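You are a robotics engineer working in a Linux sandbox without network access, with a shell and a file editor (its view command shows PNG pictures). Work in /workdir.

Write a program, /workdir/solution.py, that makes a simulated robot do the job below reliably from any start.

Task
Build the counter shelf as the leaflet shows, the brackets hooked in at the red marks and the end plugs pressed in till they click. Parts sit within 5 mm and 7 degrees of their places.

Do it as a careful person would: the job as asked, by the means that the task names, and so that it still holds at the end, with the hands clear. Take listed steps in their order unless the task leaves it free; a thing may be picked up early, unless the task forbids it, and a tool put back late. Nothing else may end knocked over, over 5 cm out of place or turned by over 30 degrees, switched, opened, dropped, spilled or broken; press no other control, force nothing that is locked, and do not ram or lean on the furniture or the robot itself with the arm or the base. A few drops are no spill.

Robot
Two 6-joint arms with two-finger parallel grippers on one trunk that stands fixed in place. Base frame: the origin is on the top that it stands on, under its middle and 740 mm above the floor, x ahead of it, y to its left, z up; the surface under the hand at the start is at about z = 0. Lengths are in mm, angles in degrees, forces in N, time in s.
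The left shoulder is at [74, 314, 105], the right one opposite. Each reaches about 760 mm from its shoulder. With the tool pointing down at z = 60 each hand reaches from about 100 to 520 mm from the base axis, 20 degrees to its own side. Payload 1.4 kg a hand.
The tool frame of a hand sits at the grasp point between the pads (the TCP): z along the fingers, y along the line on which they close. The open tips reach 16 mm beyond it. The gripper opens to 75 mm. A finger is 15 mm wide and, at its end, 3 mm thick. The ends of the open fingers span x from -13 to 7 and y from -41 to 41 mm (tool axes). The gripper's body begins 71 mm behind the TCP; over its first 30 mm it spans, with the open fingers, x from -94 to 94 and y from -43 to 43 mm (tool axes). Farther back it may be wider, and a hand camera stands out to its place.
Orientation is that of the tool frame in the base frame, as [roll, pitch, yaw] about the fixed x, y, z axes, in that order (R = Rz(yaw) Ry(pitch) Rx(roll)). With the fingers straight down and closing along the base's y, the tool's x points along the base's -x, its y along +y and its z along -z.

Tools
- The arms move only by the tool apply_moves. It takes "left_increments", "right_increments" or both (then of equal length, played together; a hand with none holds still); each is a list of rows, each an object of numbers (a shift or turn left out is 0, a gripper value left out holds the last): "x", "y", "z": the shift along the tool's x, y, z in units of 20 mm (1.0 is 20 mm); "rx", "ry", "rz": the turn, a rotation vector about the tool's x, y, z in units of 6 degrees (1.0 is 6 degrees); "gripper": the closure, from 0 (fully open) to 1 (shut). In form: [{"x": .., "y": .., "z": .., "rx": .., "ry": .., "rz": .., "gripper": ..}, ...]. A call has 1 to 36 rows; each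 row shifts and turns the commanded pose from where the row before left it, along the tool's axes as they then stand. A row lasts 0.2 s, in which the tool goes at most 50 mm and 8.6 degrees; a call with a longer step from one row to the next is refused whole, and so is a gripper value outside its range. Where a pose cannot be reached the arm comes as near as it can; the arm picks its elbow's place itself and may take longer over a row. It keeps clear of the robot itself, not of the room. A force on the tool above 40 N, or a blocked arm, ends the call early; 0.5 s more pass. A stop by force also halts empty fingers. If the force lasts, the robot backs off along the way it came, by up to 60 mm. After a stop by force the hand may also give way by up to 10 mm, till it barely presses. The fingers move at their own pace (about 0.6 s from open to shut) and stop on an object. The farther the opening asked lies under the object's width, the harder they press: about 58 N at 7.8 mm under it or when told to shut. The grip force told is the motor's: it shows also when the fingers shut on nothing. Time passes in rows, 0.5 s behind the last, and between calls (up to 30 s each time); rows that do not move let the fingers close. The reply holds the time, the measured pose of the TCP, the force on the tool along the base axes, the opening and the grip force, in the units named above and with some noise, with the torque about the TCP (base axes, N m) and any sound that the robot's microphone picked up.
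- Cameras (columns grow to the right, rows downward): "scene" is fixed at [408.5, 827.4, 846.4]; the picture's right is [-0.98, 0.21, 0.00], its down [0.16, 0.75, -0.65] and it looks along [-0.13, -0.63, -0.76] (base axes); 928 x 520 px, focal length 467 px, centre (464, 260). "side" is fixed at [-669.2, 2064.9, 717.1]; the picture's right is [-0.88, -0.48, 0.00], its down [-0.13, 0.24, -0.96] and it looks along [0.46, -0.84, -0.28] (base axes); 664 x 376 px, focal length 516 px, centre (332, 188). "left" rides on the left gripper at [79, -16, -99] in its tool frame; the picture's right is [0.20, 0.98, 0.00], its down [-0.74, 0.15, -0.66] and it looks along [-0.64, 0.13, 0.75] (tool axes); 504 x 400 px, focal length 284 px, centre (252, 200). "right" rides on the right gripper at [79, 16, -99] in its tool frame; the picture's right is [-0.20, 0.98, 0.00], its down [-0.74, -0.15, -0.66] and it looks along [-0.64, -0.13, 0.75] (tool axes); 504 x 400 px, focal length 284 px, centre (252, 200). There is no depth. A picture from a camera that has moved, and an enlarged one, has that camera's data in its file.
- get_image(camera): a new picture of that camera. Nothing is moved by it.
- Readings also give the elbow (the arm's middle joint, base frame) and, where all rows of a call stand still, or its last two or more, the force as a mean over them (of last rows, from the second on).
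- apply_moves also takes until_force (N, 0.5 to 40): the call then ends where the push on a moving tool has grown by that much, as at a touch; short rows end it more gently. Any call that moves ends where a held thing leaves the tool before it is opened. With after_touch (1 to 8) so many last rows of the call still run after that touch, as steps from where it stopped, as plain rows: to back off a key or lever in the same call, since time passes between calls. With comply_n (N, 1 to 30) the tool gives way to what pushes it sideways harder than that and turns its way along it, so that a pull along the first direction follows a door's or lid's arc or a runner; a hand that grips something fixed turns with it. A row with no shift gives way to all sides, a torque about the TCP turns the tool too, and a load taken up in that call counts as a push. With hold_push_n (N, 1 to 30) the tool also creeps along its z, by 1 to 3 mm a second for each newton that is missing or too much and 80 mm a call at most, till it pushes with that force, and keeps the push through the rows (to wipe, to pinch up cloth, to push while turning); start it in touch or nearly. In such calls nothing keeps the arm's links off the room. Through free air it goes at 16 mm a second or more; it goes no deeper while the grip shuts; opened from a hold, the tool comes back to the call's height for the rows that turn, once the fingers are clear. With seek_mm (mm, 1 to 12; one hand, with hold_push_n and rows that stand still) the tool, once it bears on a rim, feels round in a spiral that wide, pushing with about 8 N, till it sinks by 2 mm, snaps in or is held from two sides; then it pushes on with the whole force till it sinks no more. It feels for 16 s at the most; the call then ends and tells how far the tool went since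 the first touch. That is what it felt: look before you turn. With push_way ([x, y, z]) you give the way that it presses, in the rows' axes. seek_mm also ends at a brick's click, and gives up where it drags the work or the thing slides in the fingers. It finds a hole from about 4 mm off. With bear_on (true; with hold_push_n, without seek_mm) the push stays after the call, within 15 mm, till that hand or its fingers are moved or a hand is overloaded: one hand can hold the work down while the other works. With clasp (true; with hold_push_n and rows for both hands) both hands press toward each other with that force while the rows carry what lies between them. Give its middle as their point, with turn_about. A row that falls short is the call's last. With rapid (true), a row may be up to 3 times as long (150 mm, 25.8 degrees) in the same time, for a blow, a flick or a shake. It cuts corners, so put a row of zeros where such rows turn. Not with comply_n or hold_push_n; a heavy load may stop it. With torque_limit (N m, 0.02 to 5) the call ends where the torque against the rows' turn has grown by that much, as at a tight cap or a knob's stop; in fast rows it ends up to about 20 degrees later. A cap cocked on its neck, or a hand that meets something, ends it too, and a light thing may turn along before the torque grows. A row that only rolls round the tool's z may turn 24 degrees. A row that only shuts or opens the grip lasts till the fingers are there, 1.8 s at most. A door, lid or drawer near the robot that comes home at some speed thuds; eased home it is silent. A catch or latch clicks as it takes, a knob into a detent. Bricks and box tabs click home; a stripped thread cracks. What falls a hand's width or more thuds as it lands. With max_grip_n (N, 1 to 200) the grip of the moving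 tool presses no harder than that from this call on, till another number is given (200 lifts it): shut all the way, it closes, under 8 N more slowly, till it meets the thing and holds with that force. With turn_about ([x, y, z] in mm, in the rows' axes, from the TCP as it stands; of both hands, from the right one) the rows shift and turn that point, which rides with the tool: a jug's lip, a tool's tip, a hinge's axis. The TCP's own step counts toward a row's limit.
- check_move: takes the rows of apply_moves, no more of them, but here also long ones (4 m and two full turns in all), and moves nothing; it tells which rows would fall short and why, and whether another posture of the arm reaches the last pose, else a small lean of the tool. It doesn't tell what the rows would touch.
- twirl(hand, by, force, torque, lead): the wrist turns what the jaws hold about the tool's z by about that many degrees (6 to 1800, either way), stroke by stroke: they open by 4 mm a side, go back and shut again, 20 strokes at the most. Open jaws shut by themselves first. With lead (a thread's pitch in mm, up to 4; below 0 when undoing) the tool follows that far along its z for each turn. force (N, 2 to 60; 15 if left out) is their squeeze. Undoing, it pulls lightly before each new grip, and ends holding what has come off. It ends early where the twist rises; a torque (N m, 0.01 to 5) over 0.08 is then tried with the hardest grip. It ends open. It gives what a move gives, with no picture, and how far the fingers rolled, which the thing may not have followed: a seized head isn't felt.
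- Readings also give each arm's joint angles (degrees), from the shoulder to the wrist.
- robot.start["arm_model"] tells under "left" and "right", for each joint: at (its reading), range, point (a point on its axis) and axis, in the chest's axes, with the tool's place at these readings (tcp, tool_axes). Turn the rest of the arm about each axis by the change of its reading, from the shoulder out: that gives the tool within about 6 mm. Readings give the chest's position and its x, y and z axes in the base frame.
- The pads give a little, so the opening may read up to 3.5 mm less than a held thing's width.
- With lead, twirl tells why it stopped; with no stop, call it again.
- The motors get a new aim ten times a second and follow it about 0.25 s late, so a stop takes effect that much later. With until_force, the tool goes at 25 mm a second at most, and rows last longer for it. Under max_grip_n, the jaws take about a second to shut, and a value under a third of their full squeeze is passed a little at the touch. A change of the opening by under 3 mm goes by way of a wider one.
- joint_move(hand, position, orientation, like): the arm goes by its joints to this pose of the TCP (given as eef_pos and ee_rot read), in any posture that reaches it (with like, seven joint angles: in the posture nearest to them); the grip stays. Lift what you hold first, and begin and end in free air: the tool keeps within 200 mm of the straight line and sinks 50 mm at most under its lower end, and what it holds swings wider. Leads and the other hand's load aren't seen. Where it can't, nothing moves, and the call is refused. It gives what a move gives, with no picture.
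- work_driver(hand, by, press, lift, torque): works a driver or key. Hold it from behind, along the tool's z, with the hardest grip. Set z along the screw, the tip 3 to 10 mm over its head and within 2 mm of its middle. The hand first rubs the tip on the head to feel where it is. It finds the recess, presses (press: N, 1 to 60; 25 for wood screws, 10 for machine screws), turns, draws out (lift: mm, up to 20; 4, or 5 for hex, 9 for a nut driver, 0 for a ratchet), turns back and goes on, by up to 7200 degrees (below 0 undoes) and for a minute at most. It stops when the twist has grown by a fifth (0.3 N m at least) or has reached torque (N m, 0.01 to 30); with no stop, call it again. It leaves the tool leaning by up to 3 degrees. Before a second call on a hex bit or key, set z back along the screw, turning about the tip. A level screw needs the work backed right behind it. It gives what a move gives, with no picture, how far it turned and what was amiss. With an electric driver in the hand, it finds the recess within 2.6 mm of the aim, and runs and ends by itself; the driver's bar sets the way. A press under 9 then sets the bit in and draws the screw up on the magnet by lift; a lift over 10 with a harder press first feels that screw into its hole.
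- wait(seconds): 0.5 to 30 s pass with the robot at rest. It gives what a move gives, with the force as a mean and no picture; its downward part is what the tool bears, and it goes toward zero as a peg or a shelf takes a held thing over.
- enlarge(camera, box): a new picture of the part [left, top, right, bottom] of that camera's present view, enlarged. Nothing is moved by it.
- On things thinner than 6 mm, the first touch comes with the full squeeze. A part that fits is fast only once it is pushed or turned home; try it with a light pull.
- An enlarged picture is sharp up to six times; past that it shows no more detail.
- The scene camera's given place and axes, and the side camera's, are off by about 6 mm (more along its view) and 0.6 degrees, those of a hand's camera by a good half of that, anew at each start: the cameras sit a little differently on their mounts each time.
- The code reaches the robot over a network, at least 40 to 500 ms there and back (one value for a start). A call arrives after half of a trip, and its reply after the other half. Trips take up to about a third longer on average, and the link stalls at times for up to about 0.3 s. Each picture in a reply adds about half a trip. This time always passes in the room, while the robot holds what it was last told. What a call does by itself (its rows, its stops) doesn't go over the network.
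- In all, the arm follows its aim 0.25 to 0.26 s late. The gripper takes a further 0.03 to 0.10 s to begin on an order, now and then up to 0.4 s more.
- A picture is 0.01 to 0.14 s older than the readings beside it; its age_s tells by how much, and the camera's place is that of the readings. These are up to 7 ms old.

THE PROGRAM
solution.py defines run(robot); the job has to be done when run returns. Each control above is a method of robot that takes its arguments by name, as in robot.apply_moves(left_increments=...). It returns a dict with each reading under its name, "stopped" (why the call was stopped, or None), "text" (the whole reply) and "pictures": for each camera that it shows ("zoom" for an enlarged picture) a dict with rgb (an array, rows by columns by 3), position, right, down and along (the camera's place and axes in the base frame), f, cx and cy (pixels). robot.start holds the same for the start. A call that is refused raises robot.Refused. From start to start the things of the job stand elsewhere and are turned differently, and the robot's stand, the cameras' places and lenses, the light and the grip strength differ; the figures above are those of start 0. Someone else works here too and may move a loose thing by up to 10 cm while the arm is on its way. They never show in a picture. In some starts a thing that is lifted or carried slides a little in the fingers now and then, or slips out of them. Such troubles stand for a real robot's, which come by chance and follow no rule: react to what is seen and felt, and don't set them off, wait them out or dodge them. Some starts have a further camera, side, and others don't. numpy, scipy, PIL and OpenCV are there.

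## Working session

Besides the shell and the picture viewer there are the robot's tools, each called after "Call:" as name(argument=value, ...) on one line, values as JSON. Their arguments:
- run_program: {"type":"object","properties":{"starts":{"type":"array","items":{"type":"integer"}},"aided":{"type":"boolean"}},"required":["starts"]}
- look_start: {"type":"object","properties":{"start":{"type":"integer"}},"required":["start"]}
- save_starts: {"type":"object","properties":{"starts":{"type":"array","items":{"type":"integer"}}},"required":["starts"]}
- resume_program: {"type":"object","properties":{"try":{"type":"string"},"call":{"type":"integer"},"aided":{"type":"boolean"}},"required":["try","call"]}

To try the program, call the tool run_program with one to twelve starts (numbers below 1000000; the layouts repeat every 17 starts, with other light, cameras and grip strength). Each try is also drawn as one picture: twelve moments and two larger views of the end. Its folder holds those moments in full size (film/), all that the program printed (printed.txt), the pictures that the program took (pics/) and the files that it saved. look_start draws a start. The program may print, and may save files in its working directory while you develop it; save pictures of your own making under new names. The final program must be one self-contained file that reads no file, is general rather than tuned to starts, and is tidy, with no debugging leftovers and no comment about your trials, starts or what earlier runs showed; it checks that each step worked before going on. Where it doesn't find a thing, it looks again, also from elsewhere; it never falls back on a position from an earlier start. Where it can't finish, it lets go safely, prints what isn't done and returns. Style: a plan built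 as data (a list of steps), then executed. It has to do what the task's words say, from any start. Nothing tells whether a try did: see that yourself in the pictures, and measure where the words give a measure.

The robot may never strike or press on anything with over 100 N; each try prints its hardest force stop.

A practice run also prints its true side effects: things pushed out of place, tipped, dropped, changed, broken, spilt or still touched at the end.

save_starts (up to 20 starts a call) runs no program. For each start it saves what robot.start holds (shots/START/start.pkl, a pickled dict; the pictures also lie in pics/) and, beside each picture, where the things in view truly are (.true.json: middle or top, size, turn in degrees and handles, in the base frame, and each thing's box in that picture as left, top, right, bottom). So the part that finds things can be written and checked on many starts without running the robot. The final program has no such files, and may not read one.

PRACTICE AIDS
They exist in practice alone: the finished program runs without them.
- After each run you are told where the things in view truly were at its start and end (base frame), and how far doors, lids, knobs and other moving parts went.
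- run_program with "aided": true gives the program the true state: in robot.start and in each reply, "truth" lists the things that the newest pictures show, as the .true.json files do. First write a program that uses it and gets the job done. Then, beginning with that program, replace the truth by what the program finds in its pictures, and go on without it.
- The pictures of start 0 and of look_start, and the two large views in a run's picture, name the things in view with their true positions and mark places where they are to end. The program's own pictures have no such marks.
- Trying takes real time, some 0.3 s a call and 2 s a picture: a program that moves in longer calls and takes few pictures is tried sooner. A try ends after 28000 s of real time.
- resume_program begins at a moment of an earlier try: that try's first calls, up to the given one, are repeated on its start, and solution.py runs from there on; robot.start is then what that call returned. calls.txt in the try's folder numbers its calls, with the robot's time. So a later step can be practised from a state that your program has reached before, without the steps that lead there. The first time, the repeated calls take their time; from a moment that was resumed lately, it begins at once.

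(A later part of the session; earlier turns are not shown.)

```bash
cd /workdir && cat src/g_xsurvey.py
```

```text
# ---------------------------------------------------------------------------
# Finding things: many placings of a shape are tried against several pictures
# ---------------------------------------------------------------------------

# count: how many there are; reach: the mm by which a first guess may be off; tries: how many guesses that takes;
# proof: the share of its edges that must show; probes: points of it that are grey; zone: for the large things, the
# least and the most of x, y and yaw
Stock = collections.namedtuple("Stock", "count reach tries proof probes zone", defaults=[None, None])
STOCK = {"left tray": Stock(1, 12, 12000, 0.45, grid(0, (-140, 140), 8), ((230, 100, -125), (500, 700, -55))),
         "right tray": Stock(1, 12, 12000, 0.45, grid(0, (-140, 140), 8), ((230, -650, -125), (500, -50, -55))),
         "plinth": Stock(1, 9, 25000, 0.48, grid((-SOCKET_X, SOCKET_X), SOCKET_Y, 45), ((120, -220, 0), (400, 320, 360))),
         "upright": Stock(2, 8, 30000, 0.55), "board": Stock(2, 10, 30000, 0.55), "rail": Stock(2, 8, 10000, 0.55),
         "bracket": Stock(4, 7, 30000, 0.56), "plug": Stock(2, 4, 40000, 0.64)}


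def holders(kind, tray):
    """Where a tray's holders would keep the parts of a kind."""
    s = 1 if tray == "left tray" else -1
    return {"upright": [shift(78 * s, -140, 28) @ turn(x=-90)],
            "board": [pose((-83 * s, 0, 56), rot(120 * unit((-1, s, -s))))],
            "rail": [shift(-25 * s, 20, 18) @ turn(z=90)],
            "bracket": [shift(25 * s, y, 56) for y in (-20, 135)]}.get(kind, [])


@functools.cache
def loaded(tray):
    """The shape of a tray with the two large parts in it."""
    pieces, marks = [piece for piece in SHAPES[tray].pieces if piece[0][:, 2].max() < 16], []
    for kind in ("upright", "board"):
        (T,) = holders(kind, tray)
        pieces += [(apply(T, corners), *rest) for corners, *rest in SHAPES[kind].pieces]
        marks += [(apply(T, outline), T[:3, :3] @ normal, colour) for outline, normal, colour in SHAPES[kind].marks if colour]
    return Shape(pieces, marks)


@functools.cache
def rests(kind):
    """The poses in which a part can lie on a level surface, its middle over the origin."""
    shape, found = SHAPES[kind], [np.eye(4)] * (kind != "board")
    hull, middle = ConvexHull(shape.corners), shape.skin.mean(0)
    for plane in np.unique(hull.equations.round(3), axis=0):
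        foot = middle - (plane[:3] @ middle + plane[3] + 0.2) * plane[:3]
        if (hull.equations[:, :3] @ foot + hull.equations[:, 3]).max() < 0 and norm(foot - middle) < 30:
            if all(T[2, :3] @ plane[:3] > -0.99 for T in found):
                found.append(inv(frame((0, 0, 0), -plane[:3], (0.3, 1, 0.2))))
    return [shift(*-apply(T, shape.centre)[:2], -apply(T, shape.corners)[:, 2].min()) @ T for T in found]


def bulk(shape):
    """Points all over a shape and within it."""
    return np.vstack([shell(shape), 0.55 * shell(shape) + np.r_[0.45 * shape.centre, 0]])


def spun(T, twists, centre):
    """Poses turned about a point of theirs and shifted."""
    R, pivot = Rotation.from_rotvec(np.radians(twists[:, 3:])).as_matrix(), T[:, :3, :3] @ centre + T[:, :3, 3]
    result = T.copy()
    result[:, :3, :3] = R @ T[:, :3, :3]
    result[:, :3, 3] = pivot + twists[:, :3] - result[:, :3, :3] @ centre
    return result


def settled(shape, T, bodies):
    """Lets a shape come to rest on some bodies from each of many poses: it rocks till its middle gets no lower."""
    cell, middles, R = 3, T[:, :3, :3] @ shape.centre + T[:, :3, 3], np.float32(T[:, :3, :3])
    low, high = (np.percentile(middles[:, :2], share, axis=0) + margin for share, margin in ((1, -shape.radius), (99, shape.radius)))
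    ranges = [np.arange(a, b, cell) for a, b in zip(low, high)]
    ground, eye = np.dstack(np.meshgrid(*ranges, [0], indexing="ij")).reshape(-1, 3), np.array([300, 0, 1e6])
    blockers = screens(bodies)
    relief = np.concatenate([norm(part - eye) - first_hit(eye, part, blockers) for part in np.array_split(ground, 20)])
    relief = np.float32(relief.reshape(len(ranges[0]), -1))
    points = np.float32(np.vstack([shape.corners, shape.point[::len(shape.point) // 40], shape.skin[:int(shape.radius)]]) - shape.centre)
    levers = np.array([norm(np.cross(points, axis)).mean() for axis in np.eye(3)])
    heights, places = np.full(len(T), np.inf), np.float32((middles[:, :2, None] - low[:, None]) / cell + 0.5)
    for size in np.r_[0, np.geomspace(0.25, 0.006, 40)] * shape.radius:
        tries = R @ np.float32(Rotation.from_rotvec(size / levers * RANDOM.standard_normal((len(T), 3))).as_matrix())
        p = (tries.reshape(-1, 3) @ points.T).reshape(len(T), 3, -1)
        at = (p[:, :2] / cell + places).astype(np.int32)
        height = (relief.ravel().take(at[:, 0] * relief.shape[1] + at[:, 1], mode="clip") - p[:, 2]).max(1)
        R[height < heights], heights = tries[height < heights], np.minimum(height, heights)
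    T = np.tile(np.eye(4), (len(T), 1, 1))
    T[:, :3, :3] = Rotation.from_matrix(R).as_matrix()
    T[:, :3, 3] = np.c_[middles[:, :2], heights] - T[:, :3, :3] @ shape.centre
    return T


class Shot:
    """A view that is kept, with the robot as it stood in it."""

    STEP, FAR = 4, 3000

    def __init__(self, view, robot):
        self.view, self.noted = view, []
        self.robot = [Body(b.name, b.shape, inv(view.camera.pose) @ b.pose, view.camera) for b in robot]
        columns, rows = np.meshgrid(*(np.arange(0, n, self.STEP) + self.STEP / 2 - 0.5 for n in view.size))
        self.rays = np.dstack([(np.dstack([columns, rows]) - view.centre) / view.f, np.ones(rows.shape)])
        self.depth = np.full(rows.shape, self.FAR, np.float32)

    def shadow(self, body):
        """The depth at which a body stands in each part of the picture."""
        C, depth = self.view.camera.pose, np.full_like(self.depth, self.FAR)
        for corners, planes in zip((p[0] for p in body.shape.pieces), solids([body])):
            pixels, depths = self.view.project(apply(body.pose, corners))
            if depths.max() > 1:
                (left, top), (right, bottom) = np.clip([pixels.min(0) / self.STEP, pixels.max(0) / self.STEP + 1], 0, 999).astype(int)
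                rays, part = self.rays[top:bottom, left:right], depth[top:bottom, left:right]
                own = planes @ C
                slope = np.tensordot(own[:, :3], rays, (1, 2)) + 1e-9
                at = -own[:, 3, None, None] / slope
                enters, leaves = np.where(slope < 0, at, -np.inf).max(0), np.where(slope > 0, at, np.inf).min(0)
                part[:] = np.where((enters < leaves) & (enters > 0), np.minimum(part, enters), part)
        return depth

    def screen(self, things):
        """Takes note of what is known to stand in the picture."""
        for body in [b for b in self.robot + things if b not in self.noted]:
            self.depth = np.minimum(self.depth, self.shadow(body))
            if body.name not in ("link", "finger"):
                self.view.claim(Outline(self.view, body, screens(self.robot + things), 9000))
            self.noted.append(body)

    def locate(self, p, slack):
        """For points in the camera's frame (3 x ...): their places in the picture's maps, and which of them show."""
        view, z = self.view, np.maximum(p[2], 1)
        u, v = ((p[k] * (view.f / z) + np.float32(view.centre[k] + 0.5)).astype(np.int32) for k in (0, 1))
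        shown = (u >= 2) & (u < view.size[0] - 2) & (v >= 2) & (v < view.size[1] - 2)
        shown &= z < self.depth.ravel().take(v // self.STEP * self.depth.shape[1] + u // self.STEP, mode="clip") + slack
        return v * view.size[0] + u, shown

    def tint(self, points, colour):
        """How well points agree with a colour, and which of them show."""
        at, shown = self.locate(apply(inv(self.view.camera.pose), points).T, 6)
        return self.view.colour[colour].ravel().take(at, mode="clip") / 255, shown

    def rate(self, shape, T, count, reach):
        """For each pose of a shape: how much of it shows, and how much of that lies on edges and has its colour."""
        view, f4 = self.view, np.float32
        M = (inv(view.camera.pose) @ T).astype(f4)
        R, t = M[:, :3, :3].transpose(1, 0, 2), M[:, :3, 3].T[:, :, None]
        eye = -(R * t).sum(0)
        long = np.nonzero(shape.length > min(8, 1.5 * reach))[0]
        k = long[np.linspace(0, len(long) - 1, count).astype(int)]
        p, way = R @ shape.point[k].T.astype(f4) + t, R @ shape.way[k].T.astype(f4)
        front1, front2 = (eye @ n[k].T.astype(f4) > (n * shape.point)[k].sum(1).astype(f4) for n in (shape.n1, shape.n2))
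        du, dv = (way[j] - p[j] / np.maximum(p[2], 1) * way[2] for j in (0, 1))
        layer = (np.arctan2(du, -dv) * f4(BINS / np.pi) + f4(BINS + 0.5)).astype(np.int32) % BINS
        at, shown = self.locate(p, 3 + reach)
        shown &= view.claimed.ravel().take(at, mode="clip") == 0
        scale = view.f / np.maximum(M[:, 2, 3:], 60)
        weight = np.where(front1 & front2, f4(0.45), front1 | front2) * shown * np.minimum(np.hypot(du, dv), 1)
        distance = view.distance.ravel().take(layer * view.size.prod() + at, mode="clip") / (3 + 2 * reach * scale)
        near = (weight / (1 + distance * distance)).sum(1)
        k = slice(count // 2)
        at, shown = self.locate(R @ shape.skin[k].T.astype(f4) + t, 3 + reach)
        shown &= eye @ shape.skin_normal[k].T.astype(f4) > (shape.skin_normal * shape.skin)[k].sum(1).astype(f4)
        tint = shown * np.where(shape.skin_colour[k] == RED, f4(3), f4(1))
        hue = (view.colour.ravel().take(shape.skin_colour[k] * view.size.prod() + at, mode="clip") * tint).sum(1) / 255
        worth = np.minimum(scale[:, 0] * shape.radius / 25, 1) / count
        return worth * weight.sum(1), worth * near * (0.25 + 0.75 * (hue + 0.7) / (tint.sum(1) + 1))


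def rating(shots, shape, T, count, reach):
    """By how much poses of a shape agree with the shots, beyond chance."""
    shown, agreed = np.zeros((2, len(T)))
    middles = T[:, :3, :3] @ shape.centre + T[:, :3, 3]
    for shot in shots:
        pixels, depth = shot.view.project(middles)
        index = np.nonzero(shot.view.shows(pixels, -0.5 * shape.radius * shot.view.f / np.maximum(depth, 100)[:, None]))[0]
        for part in np.array_split(index, 1 + len(index) * count // 100000) if len(index) else ():
            more = shot.rate(shape, T[part], count, reach)
            shown[part], agreed[part] = shown[part] + more[0], agreed[part] + more[1]
    return (agreed - (0.2 + 0.014 * reach) * shown) / (shown + 0.4) ** 0.7


def distinct(shape, T, scores, apart, count, crowd):
    """The best poses that differ by some mm, with no more than a crowd of them in one spot."""
    order = np.argsort(-scores)[:12000]
    ends = np.vstack([shape.centre, shape.centre + np.diag(np.ptp(shape.corners, axis=0)) / 2])
    marks = (T[order, :3, :3] @ ends.T + T[order, :3, 3:]).transpose(2, 1, 0).astype(np.float32)
    room, kept = np.full(len(order), crowd), []
    while (room > 0).any() and len(kept) < count:
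        kept.append((room > 0).argmax())
        away = abs(marks - marks[:, :, kept[-1], None]).max(1)
        room -= (away[0] < 12 + 0.2 * shape.radius) + crowd * (away.max(0) <= apart)
    return order[kept]


@functools.cache
def likenesses(shape):
    """The turns of a shape that leave it looking much the same."""
    middle = shape.skin.mean(0)
    axes = np.linalg.eigh(np.cov(shape.skin.T))[1] if shape.radius > 30 else np.eye(3)
    size = np.ptp(shape.corners @ axes, axis=0)
    turns = [R for R in Rotation.create_group("O").as_matrix() if np.trace(R) < 2.9 and (abs(R) @ size / size).max() < 1.4]
    return np.array([pose(middle, axes @ R @ axes.T) @ shift(*-middle) for R in turns])


def search(shots, shape, T, reach, merit, wobble, spots=18):
    """The best placings of a shape and their scores. The most promising of many poses climb, from coarse to fine."""
    points, count, size = 36, 260, np.ptp(shape.corners, axis=0)
    T = T[distinct(shape, T, rating(shots, shape, T, points, reach) + merit(T, reach), reach, count, count // spots)]
    while reach > 0.8:
        spread = 0.55 * reach * np.r_[1, 1, wobble, np.degrees(np.r_[wobble, wobble, 1] / shape.radius)]
        twists = spread * RANDOM.standard_normal((len(T), 7000 // count, 6))
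        twists[:, :6], points, reach = 0, min(points + 12, 110), 0.75 * reach
        twists[:, 1:6, :3] = RANDOM.normal(0, 0.12 * size.max(), (len(T), 5, 1)) * T[:, None, :3, size.argmax()]
        tries = spun(np.repeat(T, twists.shape[1], 0), twists.reshape(-1, 6), shape.centre)
        best = np.argsort(-rating(shots, shape, tries, points, reach).reshape(len(T), -1))[:, :4]
        mean = spun(T, np.take_along_axis(twists, best[..., None], 1).mean(1), shape.centre)
        T = np.stack([mean, tries[best[:, 0] + twists.shape[1] * np.arange(len(T))]], 1).reshape(-1, 4, 4)
        scores = rating(shots, shape, T, points, reach) + merit(T, reach)
        better = scores.reshape(-1, 2).argmax(1) + np.arange(0, len(T), 2)
        count = max(50, int(0.7 * count))
        best = better[distinct(shape, T[better], scores[better], reach, count, max(5, count // spots))]
        T, scores = T[best], scores[best]
        leaders = distinct(shape, T, scores, 1, 8, 1)
        if reach > 1.5 and wobble > 0.3:
            T = np.vstack([T, *(T[leaders[:2 + 20 // len(likenesses(shape))], None] @ likenesses(shape))])
    return T[leaders], scores[leaders]


class Survey:
    """Looks around with all cameras till every thing is found; lost ones are sought first where they last were."""

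    def __init__(self, world):
        self.world, self.lost, self.shots, self.hunches, self.checked = world, world.lost, [], [], []
        self.points = grid(range(60, 631, 30), range(-720, 781, 30), 20)
        self.points[:, 2] += self.levels(self.points)
        self.covered, self.round = np.zeros(len(self.points)), 0

    def missing(self):
        return [kind for kind, stock in STOCK.items() if len(self.world.find(kind)) < stock.count]

    def likelihood(self, points, kinds):
        """How likely it is that a missing thing of these kinds lies at each of some points. A tray brings half the kit."""
        def around(middle, x, y):
            return np.exp(-0.5 * (((points - middle)[:, :2] / (x, y)) ** 4).sum(1))

        world = self.world
        zones = [np.array(STOCK[kind].zone)[:, :2] for kind in kinds if STOCK[kind].zone]
        value = 0.01 + sum(2 * around((*zone.mean(0), 0), *np.ptp(zone, axis=0) / 2.5) for zone in zones)
        trays = [b.middle for b in world.things if b.name in TRAYS]
        for tray in trays:
            own = collections.Counter(b.name for b in world.things if norm(b.origin - tray) <= norm(b.origin - trays).min())
            lacking = any(own[kind] < STOCK[kind].count / 2 for kind in kinds if not STOCK[kind].zone)
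            value += around(tray - (15, 0, 0), 260, 200) * (1 if lacking and not self.lost else 0.08)
< truncated lines 247-351 >
...ces[:, 2].copy(), 0
            spin = Rotation.from_euler("z", yaws[:, None], degrees=True)
            odds = np.prod([self.tinted(places + spin.apply(probe), GREY) ** 2 for probe in stock.probes], 0)
        else:
            odds = self.likelihood(self.points, [kind]) * np.where(self.covered > 0, 1, 0.4 * bool(self.lost))
            if spots is None:
                places = RANDOM.choice(self.points, count, p=odds / odds.sum()) + RANDOM.uniform(-15, 15, (count, 3))
            else:
                places = RANDOM.choice(spots, stock.tries) + RANDOM.normal(0, 0.25 * shape.radius, (stock.tries, 3))
            count = len(places)
            yaws, places[:, 2] = RANDOM.uniform(0, 360, count), self.levels(places)
            rest = RANDOM.integers(len(poses), size=count) * ((kind != "plug") | (RANDOM.random(count) < 0.4))
            odds = self.tinted(places + (poses[:, :3, :3] @ shape.centre + poses[:, :3, 3])[rest], shape.skin_colour[0]) ** 5
            odds *= 1 + 6 * self.bareness(places)
        k = np.argsort(RANDOM.exponential(size=count) / odds)[:stock.tries]
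        T = spun(poses[rest[k]], np.column_stack([places[k], np.zeros((len(k), 2)), yaws[k]]), shape.centre)
        return np.vstack([T, self.tumbled(kind, T[:6000])]) if not stock.zone and (self.lost or self.round > 3) else T

    def tumbled(self, kind, T):
        """Poses in which a part may have fallen to rest on other things, around some others. A long one keeps its heading."""
        shape, world, count = SHAPES[kind], self.world, len(T)
        middles, T = T[:, :3, :3] @ shape.centre + T[:, :3, 3], T.copy()
        T[::2] = spun(T[::2], RANDOM.normal(0, (0, 0, 0, 60, 60, 60), (len(T[::2]), 6)), shape.centre)
        anchors = [b.anchor for b in self.lost if b.name == kind and b.anchor is not None and shape.radius > 100]
        for k, anchor in enumerate(anchors):
            own = slice(k, 2 * count // 3, len(anchors))
            along = anchor[:3, np.ptp(shape.corners, axis=0).argmax()]
            rolls = np.outer(RANDOM.uniform(-180, 180, len(T[own])), np.r_[0, 0, 0, along])
            T[own] = spun(spun(np.tile(anchor, (len(rolls), 1, 1)), rolls, shape.centre), RANDOM.normal(0, (0, 0, 0, 0, 0, 18), rolls.shape), shape.centre)
            middles[own] = RANDOM.normal(apply(anchor, shape.centre), 50, (len(rolls), 3))
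        T[:, :3, 3] = middles - T[:, :3, :3] @ shape.centre
        around = [world.plates, *(b for b in world.things if b.name not in ("upright", "plug") or not world.is_built(b))]
        around = around + [world.room] if shape.radius > 100 else [b for b in around if b.name != "leaflet"]
        low = [b for b in around if apply(b.pose, b.shape.corners)[:, 2].min() < 60]
        return settled(shape, T, around) if low == around else np.vstack([settled(shape, T[::2], around), settled(shape, T[1::2], low)])

    def oddness(self, kind, middles):
        """How far some places are, from 0 to 1, from where the missing parts of a kind can have got to since they fell."""
        anchors = [b.anchor for b in self.lost if b.name == kind]
        if len(anchors) < STOCK[kind].count - len(self.world.find(kind)) or any(anchor is None for anchor in anchors):
            return np.zeros(len(middles))
        away = np.min([norm((middles - apply(anchor, SHAPES[kind].centre))[:, :2]) for anchor in anchors], 0)
        return np.clip((away - 110 - 0.3 * SHAPES[kind].radius) / 120, 0, 1)

    def bear_out(self, bodies, shots, wide=False):
        for shot in shots:
            self.world.belief.fit(shot.view, bodies, self.world.things + shot.robot, tries=1500, count=2, wide=wide)

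    def views(self, body):
        """Each view with what may hide a thing in it."""
        return [(shot.view, screens([b for b in self.world.things if b is not body] + shot.robot)) for shot in self.shots]

    def face_up(self, rail):
        """Turns a rail over if its pegs show on the other side of the bar."""
        over = rail.pose @ FLIPS["rail"][1]
        bar, votes = solids([rail])[:1], []
        ground = solids([self.world.table, *(b for b in self.world.things if b.name in FIXTURES)])
        for T in (rail.pose, over):
            pegs, vote = apply(T, grid((-PEG_X, PEG_X), (-1, 1), (-3, -5))), 0
            for shot in self.shots:
                eye, (tint, shown) = shot.view.camera.pose[:3, 3], shot.tint(pegs, GREEN)
                apart = ~hidden(eye, 2 * pegs - eye, (bar - (0, 0, 0, 1.5), np.array([[*rail.middle, 130]])))
                vote += (tint - 0.4) @ (shown & apart)
            sunk = -clearance(np.c_[pegs, np.zeros(len(pegs))][None], np.eye(4), ground)[0]
            votes.append(vote + 0.5 * T[2, 2] - len(self.shots) * np.clip(sunk - 2, 0, 3))
        note("pegs", np.array(votes))
        if votes[1] > votes[0]:
            rail.pose = over

    def find_tray(self, kind):
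        """Looks for a loaded tray in the newest shot, whose camera may still be well off."""
        world, shot = self.world, self.shots[-1]
        wobble = 0.1 if shot.view.camera is world.camera else 0.6
        found = search([shot], loaded(kind), self.guesses(kind), STOCK[kind].reach, lambda T, reach: 0, wobble)
        for T, score in list(zip(*found))[:2]:
            start = world.belief.snapshot()
            bodies = [world.add(kind, level(*T[:2, 3], 0, heading(T)), (15, 15, 0.3, 0.1, 0.1, 2.5))]
            for part in ("upright", "board"):
                bodies.append(world.add(part, holders(part, kind)[0], (1, 0.4), bodies[0]))
            self.bear_out(bodies, [shot])
            verdicts = [self.verdict(b, [shot]) for b in bodies]
            note("tray", kind, bodies[0].middle, heading(T), score, np.array(verdicts))
            if all(good for _, good in verdicts[1:]) and np.mean([v[0] for v in verdicts]) > 0.5:
                self.bear_out(bodies, self.shots[-2::-1], wide=True)
                for body in bodies[1:]:
                    world.belief.attach(body, None)
                return
            for body in bodies:
                world.remove(body)
            world.belief.restore(start)

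    def find_leaflet(self):
        """It stands between the trays, just before the wall. Its print is too easily taken for edges to tell about the cameras."""
        world = self.world
        for body in world.find("leaflet"):
            world.remove(body)
        x, y, _ = np.mean([b.middle for b in world.things if b.name in TRAYS], 0)
        leaflet = world.add("leaflet", level(x + 130, y, 0, -90), (8, 8, 0.3, 0.1, 0.1, 1.5))
        start = world.belief.snapshot()
        self.bear_out([leaflet], self.shots)
        fitted = leaflet.pose
        world.belief.restore(start)
        leaflet.pose = fitted
        note("leaflet", leaflet.middle, heading(leaflet.pose), *self.verdict(leaflet, self.shots))
        world.set_wall()

    def candidates(self, kind):
        """Poses in which a missing thing seems to lie. For the small parts the best spots are searched again."""
        world, stock, shape = self.world, STOCK[kind], SHAPES[kind]
        earlier = np.reshape([b.pose for b in self.lost if b.name == kind], (-1, 4, 4))
        stowed = np.reshape([b.pose @ H for b in world.things if b.name in TRAYS for H in holders(kind, b.name)], (-1, 4, 4))

        def merit(T, reach):
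            """A thing mostly stands upright on something; a patch of its colour amid bare table speaks for it."""
            middles = T[:, :3, :3] @ shape.centre + T[:, :3, 3]
            room = clearance(bulk(shape), T, solids([world.table, *world.things]), 10.0) if len(T) < 1000 else 0
            there = (abs(T[:, None] - earlier)[:, :, :3].max(3).max(2) < 4).any(1)
            return ((0.12 + 0.07 * self.bareness(middles)) * self.tinted(middles, shape.pieces[0][1]) + 0.04 * (T[:, 2, 2] > 0.9)
                    - 0.03 * np.maximum(0, abs(room) - 1 - 0.5 * reach) * ~there - 0.15 * self.oddness(kind, middles))

        T, scores = search(self.shots, shape, np.vstack([self.guesses(kind), earlier, stowed]), stock.reach, merit, 0.1 if stock.zone else 0.6)
        if kind in ("bracket", "plug"):
            best = T[:stock.count - len(world.find(kind)) + 1]
            more = self.guesses(kind, best[:, :3, :3] @ shape.centre + best[:, :3, 3])
            more = search(self.shots, shape, more, 0.7 * stock.reach, merit, 0.6, len(best) + 1)
            T, scores = np.vstack([T, more[0]]), np.r_[scores, more[1]]
        vacant = [H for H in stowed if all(norm(b.middle - apply(H, shape.centre)) > 30 for b in world.find(kind))]
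        return [T[k] for k in distinct(shape, T, scores, 3, stock.count + 6, 3) if scores[k] > 0.16] + vacant

    def place(self, kind, T):
        """Adds a thing, fitted to the shots. One that seems to rest on the table is taken to."""
        shape, spread = SHAPES[kind], (1.5, 2)
        up = max((rest[2, :3] for rest in rests(kind)), key=lambda up: up @ T[2, :3])
        flat = nudged(T, np.r_[0, 0, 0, np.degrees(np.cross(T[:3, :3] @ up, (0, 0, 1)))], apply(T, shape.centre))
        height = apply(flat, shape.corners)[:, 2].min()
        if STOCK[kind].zone or (up @ T[2, :3] > 0.985 and height < 4.5):
            T, spread = shift(z=-height) @ flat, (3, 3, 0.3, 0.1, 0.1, 1) if STOCK[kind].zone else (1.5, 1.5, 0.5, 0.7, 0.7, 2)
        body = self.world.add(kind, T, spread)
        self.bear_out([body], self.shots)
        if kind == "rail":
            self.face_up(body)
        if kind in ("board", "upright"):
            body.pose = body.pose @ turned_over(body, FLIPS[kind], self.views(body))[0]
            self.world.belief.loosen(body, (1.5, 0.7), keep=0)
            self.bear_out([body], self.shots[-3:])
        return body

    def adopt(self, body):
        """Takes a thing that was found for the nearest one of its kind that was lost."""
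        for lost in sorted((b for b in self.lost if b.name == body.name), key=lambda b: norm(b.middle - body.middle))[:1]:
            body.anchor, body.origin, body.strayed = lost.anchor, lost.origin, True
            self.lost.remove(lost)

    def trial(self, kind, T):
        """How well a thing at a pose is borne out and how likely it is there, from how many places, and the thing as fitted."""
        world = self.world
        start, body = world.belief.snapshot(), self.place(kind, T)
        share, good = self.verdict(body, self.shots)
        if kind == "board":
            borne, shown = tally(body, self.views(body))
            note("tally", share, borne, shown)
            share = min(share, 0.4 + 2 * borne / (shown + 40))
        world.remove(body)
        world.belief.restore(start)
        share *= 1 - 0.25 * (clearance(shell(body.shape), body.pose, solids([world.table, *world.things]))[0] > 4.5)
        errors = sum(b.name == kind and abs(b.pose - body.pose)[:3].max(0) @ (9, 9, 9, 1) < 10 for b in world.errors)
        share -= 0.2 * self.oddness(kind, body.middle[None])[0] + 0.05 * min(errors, 3)
        note("try", kind, body.middle, body.pose[2, :3], heading(body.pose, 1), share, good)
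        return share, good, body

    def rivals(self, body):
        """Other poses in which a thing would look much the same."""
        shape = body.shape
        yield from body.pose @ likenesses(shape) if body.name in ("bracket", "upright") else ()
        for side in (-1, 1) if shape.radius > 100 and body.name != "plinth" else ():
            slides = shifts(np.outer(side * np.arange(20, 100), np.eye(3)[np.ptp(shape.corners, axis=0).argmax()]))
            T = body.pose @ np.vstack([slides @ flip for flip in FLIPS.get(body.name, [np.eye(4)])])
            yield T[rating(self.shots, shape, T, 300, 2).argmax()]
        for rest in rests(body.name) if body.name in ("bracket", "plug") else ():
            places = RANDOM.normal(body.middle, 2 + 0.05 * shape.radius, (1500, 3))
            twists = np.c_[places[:, :2], self.levels(places), 0 * places[:, :2], RANDOM.uniform(0, 360, 1500)]
            T = spun(np.tile(rest, (1500, 1, 1)), twists, shape.centre)
            yield T[rating(self.shots, shape, T, 70, 1.5).argmax()]

    def find(self, kind):
        """Adds the things of a kind that two shots bear out; a doubtful one is kept as a hunch."""
        world, stock, spots = self.world, STOCK[kind], []
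        trials = sorted((self.trial(kind, T) for T in self.candidates(kind)), key=lambda trial: -trial[0])
        for share, _, body in list(trials):
            if len(spots) <= stock.count - len(world.find(kind)) and all(norm(body.middle - spot) > 20 for spot in spots):
                spots.append(body.middle)
                trials += [self.trial(kind, T) for T in self.rivals(body)] if 0.36 < share < 0.8 else []
        taken, floors = [], solids([b for b in world.things if b.name in FIXTURES[:3]])
        floors[..., 3] -= 20 * (floors[..., 2] < -0.9)
        for share, good, body in sorted(trials, key=lambda trial: -trial[0]):
            others = np.vstack([floors, solids([b for b in world.things + taken if b.name not in FIXTURES])])
            if kind in self.missing() and clearance(bulk(body.shape), body.pose, others)[0] > -3 - 0.4 * self.round:
                if share > stock.proof * (1 - 0.015 * self.round) + 0.025 * max(0, 5 - self.round) * bool(self.lost) and good > 1:
                    self.adopt(self.place(kind, body.pose))
                elif share > 0.7 * stock.proof:
                    taken.append(body)
                    checks = sum(norm(body.middle - middle) < 15 for middle in self.checked)
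                    self.hunches.append((share / stock.proof - 0.25 * checks, kind, body.middle))

    def complete(self, rounds=10):
        """Gives whether all things are found."""
        world = self.world
        try:
            for self.round in range(rounds):
                for look in (self.look_from_afar, self.look_from_near):
                    look()
                    for kind in TRAYS if not world.find("leaflet") else ():
                        if kind in self.missing():
                            self.find_tray(kind)
                if (not world.find("leaflet") or (self.round == 2 and not world.find("plinth"))) and not set(TRAYS) & set(self.missing()):
                    self.find_leaflet()
                for promise, _, middle in sorted((h for h in self.hunches if h[1] in self.missing()), key=lambda h: -h[0])[:2]:
                    if promise > 0.7 + 0.2 * (self.round < 4):
                        self.check(middle)
                if self.round >= (1 if self.lost else 2) and world.find("leaflet"):
                    self.hunches = []
                    for kind in self.missing():
                        self.find(kind)
                    if not self.missing():
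                        break
        finally:
            for shot in list(self.shots):
                self.discard(shot)
            world.belief.cov[:len(world.first_doubt), :len(world.first_doubt)] += 0.02 * world.first_doubt
        return not self.missing()
```

```bash
cd /workdir && cat dev/t36.py dev/off.py dev/rp.py
```

```text
# offline survey from saved pictures: t36.py run ck first last kind x y z(true) ax ay az(anchor)
exec(open('/workdir/dev/off.py').read())
run,k,lo,hi,kind=sys.argv[1],int(sys.argv[2]),int(sys.argv[3]),int(sys.argv[4]),sys.argv[5];true,anchor=np.array(sys.argv[6:9],float),np.array(sys.argv[9:12],float)
W,built=ck(run,k);quiet()
b=[b for b in W.find(kind) if b not in built.values()][-1];W.remove(b);b.anchor=shift(*anchor);b.pose=b.anchor;W.lost=[b]
S=Survey(W);S.round=3
for n in range(lo,hi+1):
    f=f'/workdir/runs/{run}/o/{n:03}';d=pickle.load(open(f+'.pkl','rb'));cam=Body('c',None,d['C']);W.belief.loosen(cam,(.3,.05))
    v=View(dict(rgb=cv2.imread(f+'r.jpg')[:,:,::-1],f=d['f'],cx=d['c'][0]+.5,cy=d['c'][1]+.5),cam)
    S.covered+=v.sight(S.points,screens(W.things));S.shots.append(Shot(v,[]))
shape=SHAPES[kind];mid=lambda T:T[:,:3,:3]@shape.centre+T[:,:3,3]
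if os.environ.get("D"): exec(os.environ["D"])
G=S.guesses(kind);d=norm(mid(G)-true);print('guesses',len(G),'near',(d<25).sum(),(d<10).sum(),'tint',S.tinted(true[None],GREY),'bare',S.bareness(true[None]))
quiet(True);S.find(kind);print(S.missing(),[b.middle for b in W.find(kind)])
# offline: exec this, then W,built=ck('024_start7',0)
import os;os.makedirs('/tmp/off',exist_ok=True);os.chdir('/tmp/off')
exec(open('/workdir/dev/h.py').read())
sys.path.insert(0,'/workdir/dev');from fake import Fake
def ck(run,k):
    R=Fake(int(run.split('start')[1])%17);W,built=restore(f'/workdir/runs/{run}/ck_{k}.pkl',Proxy(R))
    for a in W.arms: R.T[a.name]=a.shoulder@a.command;R.gap[a.name]=a.gap
    return W,built
def setq(a,q):
    a.linkage.angles=q-a.linkage.errors;a.linkage.displace(a.linkage.errors,0)
def hold(W,a,part,G,gap):
    part.parent=a.hand;part.local=inv(G);a.held=part;a.gap=gap;a.shut=True
    for f,s in zip(a.fingers,(-1,1)): f.local=shift(y=s*gap/2)
def blind(W):
    P=prog;R=W.robot.r
    P.World.digest=lambda s,e,v,wanted=(),**k:list(wanted);P.Fitting.miss=lambda s,k:np.zeros(3)
    def so(leg,part,f=P.shut_on): R.w=float(leg.grasp.width);f(leg,part)
    P.shut_on=so;P.View.__init__=lambda s,p,c:(P.Lens.__init__(s,p,c),setattr(s,'rgb',np.zeros((2,2,3))))[0]
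def quiet(on=False): prog.note=(lambda *a:print(*map(fmt,a))) if on else (lambda *a:None)
def rep(n,*pairs):
    import glob
    (p,)=glob.glob(f'/workdir/src/{n}*.py');t=open(p).read()
    for a,b in zip(pairs[::2],pairs[1::2]):
        assert t.count(a)==1,(n,a,t.count(a));t=t.replace(a,b)
    open(p,'w').write(t)
```

```bash
cd /workdir && sed -n 244,355p src/g_xsurvey.py
```

```text
            own = collections.Counter(b.name for b in world.things if norm(b.origin - tray) <= norm(b.origin - trays).min())
            lacking = any(own[kind] < STOCK[kind].count / 2 for kind in kinds if not STOCK[kind].zone)
            value += around(tray - (15, 0, 0), 260, 200) * (1 if lacking and not self.lost else 0.08)
        for b in [b for b in self.lost if b.name in kinds]:
            value += around(b.middle, 110, 110) + 2 * around(b.middle if b.anchor is None else apply(b.anchor, b.centre), 110, 110)
        return value * (world.room.shape.depth(points) > 0 if world.find("leaflet") else 1)

    def worth(self):
        """What a look at each point of the table is worth now."""
        return self.likelihood(self.points, self.missing()) * (0.02 + np.exp(-1.5 * self.covered))

    def shoot(self, eye, spot=None, width=None):
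        world = self.world
        view = world.view(eye, spot, width)
        for body in [b for b in world.things if b.name not in FIXTURES and b.parent is None]:
            world.belief.loosen(body, (0.35, 0.15))
        world.digest(eye, view, wide=True)
        if eye is not world:
            view.camera = Body(eye.name, parent=eye.camera)
            world.belief.loosen(view.camera, (0.1, 0.02))
            world.belief.attach(view.camera, None)
        self.covered += view.sight(self.points, screens(world.scenery(eye)))
        self.shots.append(Shot(view, [b for b in world.scenery(eye) if b not in world.things]))
        alike = [shot for shot in self.shots if (shot.view.camera is world.camera) == (eye is world)]
        if len(alike) > (4 if eye is world else 11):
            self.discard(alike[0])

    def discard(self, shot):
        self.shots.remove(shot)
        if shot.view.camera is not self.world.camera:
            self.world.belief.forget(shot.view.camera)

    def look_from_afar(self):
        """Enlarges the part of the scene camera's view that is worth most."""
        world, points = self.world, self.points
        worth = self.worth() * (world.lens.sight(points, screens(world.scenery(world))) > 0)
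        spot = max(points[np.argsort(-worth)[:200:4]], key=lambda point: worth @ (norm(points - point) < 220))
        self.shoot(world, spot, 400)

    def send_camera(self, points, worth):
        """Brings the camera of a free hand to where it sees most of some points. Gives that arm, or None."""
        choices = [c for arm in self.world.arms if not arm.held for c in self.world.lookouts(arm, points, worth)]
        choices = sorted((c for c in choices if c[0] > 0), key=lambda c: -c[0])
        return next((arm for _, arm, q in choices if self.world.send_to(arm, [q])), None)

    def look_from_near(self):
        arm = self.send_camera(self.points, self.worth())
        if arm:
            self.shoot(arm)

    def check(self, middle):
        """Looks closely at a spot where a thing seems to lie."""
        world, points = self.world, middle + grid((-12, 12), (-12, 12), 12)
        self.checked.append(middle)
        arm = self.send_camera(points, np.ones(4))
        if arm:
            self.shoot(arm, middle, 250)
        if world.lens.sight(points, screens(world.scenery(world))).all():
            self.shoot(world, middle, 300)

    def verdict(self, body, shots):
        """How well the shots bear a thing out, with and without the edges of known things, and from how many places."""
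        results = []
        for fresh in (True, False):
            outlines = [Outline(shot.view, body, screens(self.world.things + shot.robot), fresh=fresh) for shot in shots]
            outlines = [o for o in outlines if o.weight.sum() > 2]
            for outline in outlines:
                outline.collect(5)
            outlines = sorted(outlines, key=lambda o: support([o]))[len(outlines) // 4:]
            results.append((support(outlines), len({tuple(o.view.camera.pose[:3, 3] // 30) for o in outlines if support([o]) > 0.45})))
        return min(results)

    def levels(self, points):
        """The height of the surface that bears a thing at each of some points."""
        heights = np.zeros(len(points))
        for body in sorted(self.world.things, key=lambda b: b.middle[2]):
            corners = apply(body.pose, body.shape.pieces[0][0])
            if np.ptp(corners[:, 2]) < 25 and body.shape.radius > 150 and body.name != "upright":
                top, planes = np.sort(corners[:, 2])[4:].mean(), solids([body])[0]
                inside = (planes[abs(planes[:, 2]) < 0.3] @ (np.c_[points[:, :2], points[:, :2] * 0] + (0, 0, top, 1)).T).max(0) < 0
                heights[inside & ((top < 25) | (RANDOM.random(len(points)) < 0.4))] = top
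        return heights

    def tinted(self, points, colour):
        """How far the shots agree that points have a colour."""
        tint = shown = 0
        for shot in self.shots:
            value, shows = shot.tint(points, colour)
            tint, shown = tint + value * shows, shown + shows
        return (tint + 0.1) / (shown + 0.5)

    def bareness(self, points):
        """How far some points have bare wood around them, from 0 to 1."""
        ground = grid(range(0, 700, 10), range(-800, 900, 10), 0)
        ground[:, 2] = self.levels(ground)
        wood = cv2.blur(self.tinted(ground, WOOD).reshape(70, -1), (9, 9))
        rows, columns = np.clip((points[:, :2] + (5, 805)) // 10, 0, (69, 169)).astype(int).T
        return np.clip((wood[rows, columns] - 0.18) / 0.25, 0, 1)

    def guesses(self, kind, spots=None):
        """Poses in which a thing may lie, anywhere or around some spots, drawn where the shots show its colour."""
        stock, shape, poses = STOCK[kind], SHAPES[kind], np.array(rests(kind))
        for shot in self.shots:
            shot.screen(self.world.things)
        count = (6 if kind != "plinth" else 12) * stock.tries
        if stock.zone:
            places, rest = RANDOM.uniform(*stock.zone, (count, 3)), np.zeros(count, int)
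            yaws, places[:, 2] = places[:, 2].copy(), 0
            spin = Rotation.from_euler("z", yaws[:, None], degrees=True)
            odds = np.prod([self.tinted(places + spin.apply(probe), GREY) ** 2 for probe in stock.probes], 0)
        else:
            odds = self.likelihood(self.points, [kind]) * np.where(self.covered > 0, 1, 0.4 * bool(self.lost))
```

```bash
cd /workdir && export OMP_NUM_THREADS=1 && grep -n "def vantages" -A48 src/g_world.py; grep -n "anchor" src/*.py | grep -v g_xsurvey; time python3 dev/t36.py 034_start142 11 611 631 plug 392 -320 21 273 -163 350
```

```text
228:    def vantages(self, arm, spots, bodies, ghosts=()):
229-        """Postures from which the arm's camera tells where the bodies are at some spots, the best first."""
230-        q, costs = self.viewpoints(arm, np.vstack([spots, np.mean(spots, 0)]), (130, 330), 0.5, ghosts), []
231-        for lens, hiding in self.previews(arm, q):
232-            cost = 0.0
233-            for body in bodies:
234-                at_spot = screws(shift(*min(spots, key=lambda s: norm(s - body.middle))))
235-                info = at_spot.T @ Outline(lens, body, hiding, 120).evidence()[0] @ at_spot
236-                spread = np.diag(np.linalg.inv(info + np.eye(6) / 4))
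237-                cost += spread[:3].sum() + 0.5 * spread[3:].sum()
238-            costs.append(cost)
239-        return q[np.argsort(np.array(costs) * (1 + arm.sweep(q, arm.q) / 3000))][:3]
240-
241-    def send_to(self, arm, postures):
242-        """Moves an arm to the first of some postures that it can get to. Gives whether there was one."""
243-        for q in postures:
244-            with contextlib.suppress(Failed):
245-                arm.go(q)
246-                return True
247-        return False
src/d_vision.py:16:        self.origin, self.anchor = self.middle, None    # where it was first seen, and its pose on last leaving a hand
src/g_world.py:95:                part.anchor = part.pose
src/i_skills.py:70:    part.anchor = part.anchor if part.anchor is None else shift(*way / 2) @ part.anchor
src/i_skills.py:144:    part.anchor = part.pose
guesses 46000 near 116 13 tint [0.96] bare [0.]
try plug [88.9 292.7 12.9] [-1.0 0.0 0.0] 81.07 0.25 1
try plug [89.1 295.2 12.9] [-1.0 0.0 0.0] 80.54 0.23 0
try plug [413.8 -117.0 24.4] [-0.1 0.9 -0.4] -165.28 0.24 0
try plug [410.6 -24.3 10.9] [-0.2 -0.2 1.0] 179.84 0.15 0
try plug [409.8 -110.3 15.9] [-0.0 0.4 0.9] 0.10 0.28 1
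try plug [409.8 -41.1 11.9] [-0.0 -0.0 1.0] 178.21 0.17 0
try plug [347.2 513.6 10.6] [0.1 0.1 1.0] -94.87 0.18 0
try plug [411.0 -4.6 13.0] [0.1 -0.2 1.0] 179.22 0.02 1
['plug'] [array([325.17, 536.58,  11.33])]
real	0m14.249s
user	0m13.753s
sys	0m0.307s
```

```bash
cd /workdir && cat dev/crop.py; python3 dev/crop.py 034_start142 611 631 392 -320 21 45; ls runs/034_start142 | head -40
```

```text
# crop.py run first last x y z radius [run ...] -> rows of crops in v/m.png
import sys,pickle,cv2,numpy as np,os
a=sys.argv[1:];rows=[];N=8;S=170
while a:
    run,lo,hi=a[0],int(a[1]),int(a[2]);p=np.array(a[3:6],float);R=float(a[6]);a=a[7:];row=[]
    for k in range(lo,hi+1):
        f=f'/workdir/runs/{run}/o/{k:03}'
        if not os.path.exists(f+'.pkl'): continue
        d=pickle.load(open(f+'.pkl','rb'));q=np.linalg.inv(d['C'])@np.r_[p,1];im=cv2.imread(f+os.environ.get('O','r')+'.jpg')
        if q[2]<10: continue
        px=d['c']+d['f']*q[:2]/q[2];r=R*d['f']/q[2]
        if 0<px[0]<im.shape[1] and 0<px[1]<im.shape[0]:
            s=S/2/r;c=cv2.warpAffine(im,np.float32([[s,0,S/2-px[0]*s],[0,s,S/2-px[1]*s]]),(S,S),flags=cv2.INTER_AREA);cv2.putText(c,f"{k} {d['f']/q[2]:.1f}",(2,12),0,.45,(0,255,255));row.append(c)
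    row=[row[int(i)] for i in np.linspace(0,len(row)-1,min(N,len(row)))] if row else []
    rows.append(np.hstack(row+[np.zeros((S,S,3),np.uint8)]*(N-len(row))))
cv2.imwrite('/workdir/v/m.png',np.vstack(rows))
calls.txt
ck_0.pkl
ck_1.pkl
ck_10.pkl
ck_11.pkl
ck_2.pkl
ck_3.pkl
ck_4.pkl
ck_5.pkl
ck_6.pkl
ck_7.pkl
ck_8.pkl
ck_9.pkl
film
film.png
log.txt
o
pics
printed.txt
rec.pkl
solution.py
text.txt
truth.txt
```

View /workdir/v/m.png

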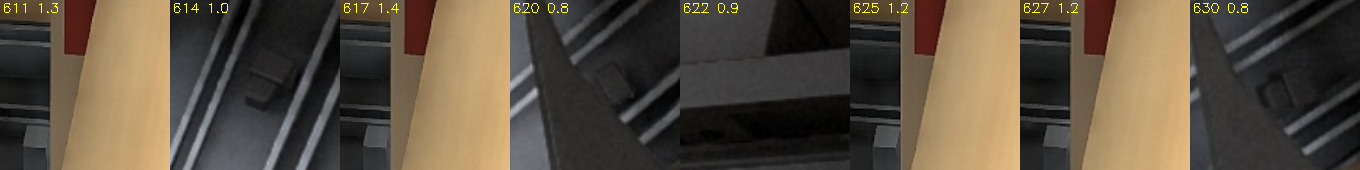

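```bash
cd /workdir && export OMP_NUM_THREADS=1 && D='
G=S.guesses(kind,true[None]);T,sc=search(S.shots,shape,G,2.8,lambda T,r:0,0.6,3)
print(mid(T),sc,S.oddness(kind,mid(T)));quiet(True)
for t in T[:3]: S.trial(kind,t)
print([ (i,np.round(s.rate(shape,T[:1],100,1),2).ravel()) for i,s in enumerate(S.shots) if s.rate(shape,T[:1],100,1)[0]>0])
G=S.guesses(kind);T,sc=search(S.shots,shape,G,4,lambda T,r:0,0.6);print(mid(T),sc)
print(S.likelihood(np.array([true,anchor]),[kind]), S.likelihood(S.points,[kind]).sum())
' python3 dev/t36.py 034_start142 11 611 631 plug 392 -320 21 273 -163 350; grep -n "plug" runs/034_start142/log.txt | grep "try" | head -40 | cut -c1-120
```

```text
[[ 388.61 -326.89   29.85]
 [ 383.26 -303.45   23.95]] [ 0.02 -0.02] [0.7  0.52]
try plug [388.4 -327.5 30.0] [-0.2 0.1 1.0] 174.48 0.07 1
try plug [383.3 -303.4 24.0] [-0.6 0.8 0.0] -15.11 0.11 0
[(1, array([0.2 , 0.08])), (3, array([0.32, 0.11])), (5, array([0.12, 0.01])), (7, array([0.21, 0.  ])), (9, array([0.22, 0.01])), (11, array([0.24, 0.01])), (15, array([0.2 , 0.05])), (17, array([0.23, 0.11])), (19, array([0.2, 0.1]))]
[[ 88.81 292.41  11.57]
 [280.33 335.17  25.09]
 [434.15 487.32  18.39]
 [384.06 511.73   7.22]
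 [427.   223.    14.58]
 [427.26 258.03  10.95]
 [418.37 -41.97  13.67]
 [417.86 -65.05  16.29]] [0.32 0.29 0.24 0.24 0.22 0.22 0.22 0.21]
[0.28 3.09] 236.95941418169502
guesses 46000 near 128 15 tint [0.96] bare [0.]
try plug [410.4 -25.5 15.2] [0.1 0.3 1.0] -0.72 0.27 1
try plug [88.7 291.8 9.9] [0.0 -1.0 0.0] -68.93 0.29 1
try plug [410.0 -29.2 12.5] [-0.1 -0.2 1.0] 179.49 0.13 0
try plug [89.3 293.2 14.9] [0.1 1.0 -0.0] 94.96 0.13 0
try plug [411.6 -54.1 10.7] [-0.1 -0.2 1.0] 179.45 0.19 0
try plug [362.2 490.9 25.2] [-0.0 -0.2 -1.0] 92.97 0.20 0
try plug [412.7 -43.2 12.0] [-0.0 0.0 -1.0] 177.22 0.34 1
try plug [281.1 -158.3 20.1] [0.1 0.1 1.0] 90.08 0.02 0
['plug'] [array([325.17, 536.58,  11.33])]
97:   46 c28 try plug [326.8 532.4 12.0] [0.0 0.0 -1.0] 158.42 0.47 1
98:   46 c28 try plug [368.7 368.5 20.1] [-0.0 0.1 1.0] 6.50 0.54 1
99:   46 c28 try plug [227.8 451.9 20.0] [-0.0 0.0 1.0] 179.28 0.04 0
100:   46 c28 try plug [365.1 366.9 21.9] [0.1 0.1 1.0] 100.35 0.35 0
101:   46 c28 try plug [325.9 532.8 12.0] [-0.0 -0.0 -1.0] -21.35 0.47 1
102:   46 c28 try plug [227.7 453.8 20.7] [0.1 -0.0 1.0] -0.94 0.11 0
103:   46 c28 try plug [583.9 440.4 12.0] [0.0 0.0 1.0] 16.79 0.41 1
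104:   46 c28 try plug [278.6 359.7 22.1] [-0.0 0.2 -1.0] -87.05 0.43 0
105:   46 c28 try plug [365.4 366.4 20.2] [0.0 0.0 1.0] 102.63 0.30 0
106:   46 c28 try plug [368.6 368.6 21.3] [1.0 -0.0 0.0] -176.28 0.38 0
107:   46 c28 try plug [367.9 365.1 20.2] [0.9 0.0 0.4] -176.58 0.40 1
108:   46 c28 try plug [365.5 363.4 16.3] [-0.0 1.0 0.0] 11.41 0.39 0
109:   46 c28 try plug [360.2 371.3 18.0] [-0.0 0.9 0.4] -86.18 0.48 1
110:   46 c28 try plug [367.8 362.0 20.3] [-0.0 -0.0 -1.0] 98.91 0.41 0
111:   46 c28 try plug [364.8 371.3 18.2] [0.0 -0.9 0.4] 95.20 0.52 1
112:   46 c28 try plug [366.1 363.2 16.4] [-0.0 -1.0 0.0] -45.42 0.42 0
113:   46 c28 try plug [370.4 365.1 19.8] [-0.9 -0.0 0.4] 12.16 0.37 1
114:   46 c28 try plug [367.9 368.6 21.3] [-1.0 0.0 0.0] 4.76 0.48 1
115:   46 c28 try plug [324.5 536.2 11.9] [-0.0 -0.0 1.0] 159.16 0.78 1
116:   46 c28 try plug [326.8 536.2 12.9] [1.0 0.0 0.0] 154.19 0.21 0
117:   46 c28 try plug [324.8 533.8 12.5] [0.9 0.0 0.4] -18.14 0.50 1
118:   46 c28 try plug [325.1 531.5 9.9] [-0.0 1.0 0.0] -136.42 0.42 0
119:   46 c28 try plug [323.6 535.5 9.9] [-0.0 0.9 0.4] 157.39 0.35 0
120:   46 c28 try plug [325.7 532.5 12.0] [0.0 0.0 -1.0] 159.83 0.55 1
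121:   46 c28 try plug [323.8 530.8 9.9] [0.0 -0.9 0.4] 77.46 0.53 1
122:   46 c28 try plug [328.2 533.4 9.9] [0.0 -1.0 0.0] -168.68 0.39 0
123:   46 c28 try plug [326.4 532.7 12.5] [-0.9 -0.0 0.4] 162.33 0.53 1
124:   46 c28 try plug [327.5 534.5 12.9] [-1.0 0.0 0.0] -26.12 0.31 0
125:   46 c28 try plug [272.7 362.8 20.2] [0.0 0.0 1.0] -87.98 0.23 0
126:   46 c28 try plug [277.2 357.0 21.1] [1.0 0.0 0.0] 0.78 0.26 0
127:   46 c28 try plug [276.4 353.9 20.9] [0.9 0.0 0.4] -1.87 0.24 0
128:   46 c28 try plug [279.5 353.5 16.3] [-0.0 1.0 0.0] -118.73 0.34 0
129:   46 c28 try plug [279.4 357.1 18.2] [0.0 0.9 0.4] -86.99 0.43 0
130:   46 c28 try plug [279.3 357.5 20.2] [0.0 0.0 -1.0] -86.36 0.20 0
131:   46 c28 try plug [275.4 356.7 18.0] [0.0 -0.9 0.4] 91.67 0.44 1
132:   46 c28 try plug [275.0 353.0 16.2] [-0.0 -1.0 0.0] 98.59 0.54 1
133:   46 c28 try plug [275.9 361.1 20.9] [-0.9 0.0 0.4] 2.18 0.30 0
134:   46 c28 try plug [278.0 357.4 21.1] [-1.0 0.0 0.0] 178.72 0.29 0
199:   86 c39 try plug [324.1 536.3 11.7] [0.0 -0.0 1.0] 158.36 0.81 2
200:   86 c39 try plug [219.3 465.9 20.4] [0.1 1.0 -0.0] -82.90 0.37 1
```

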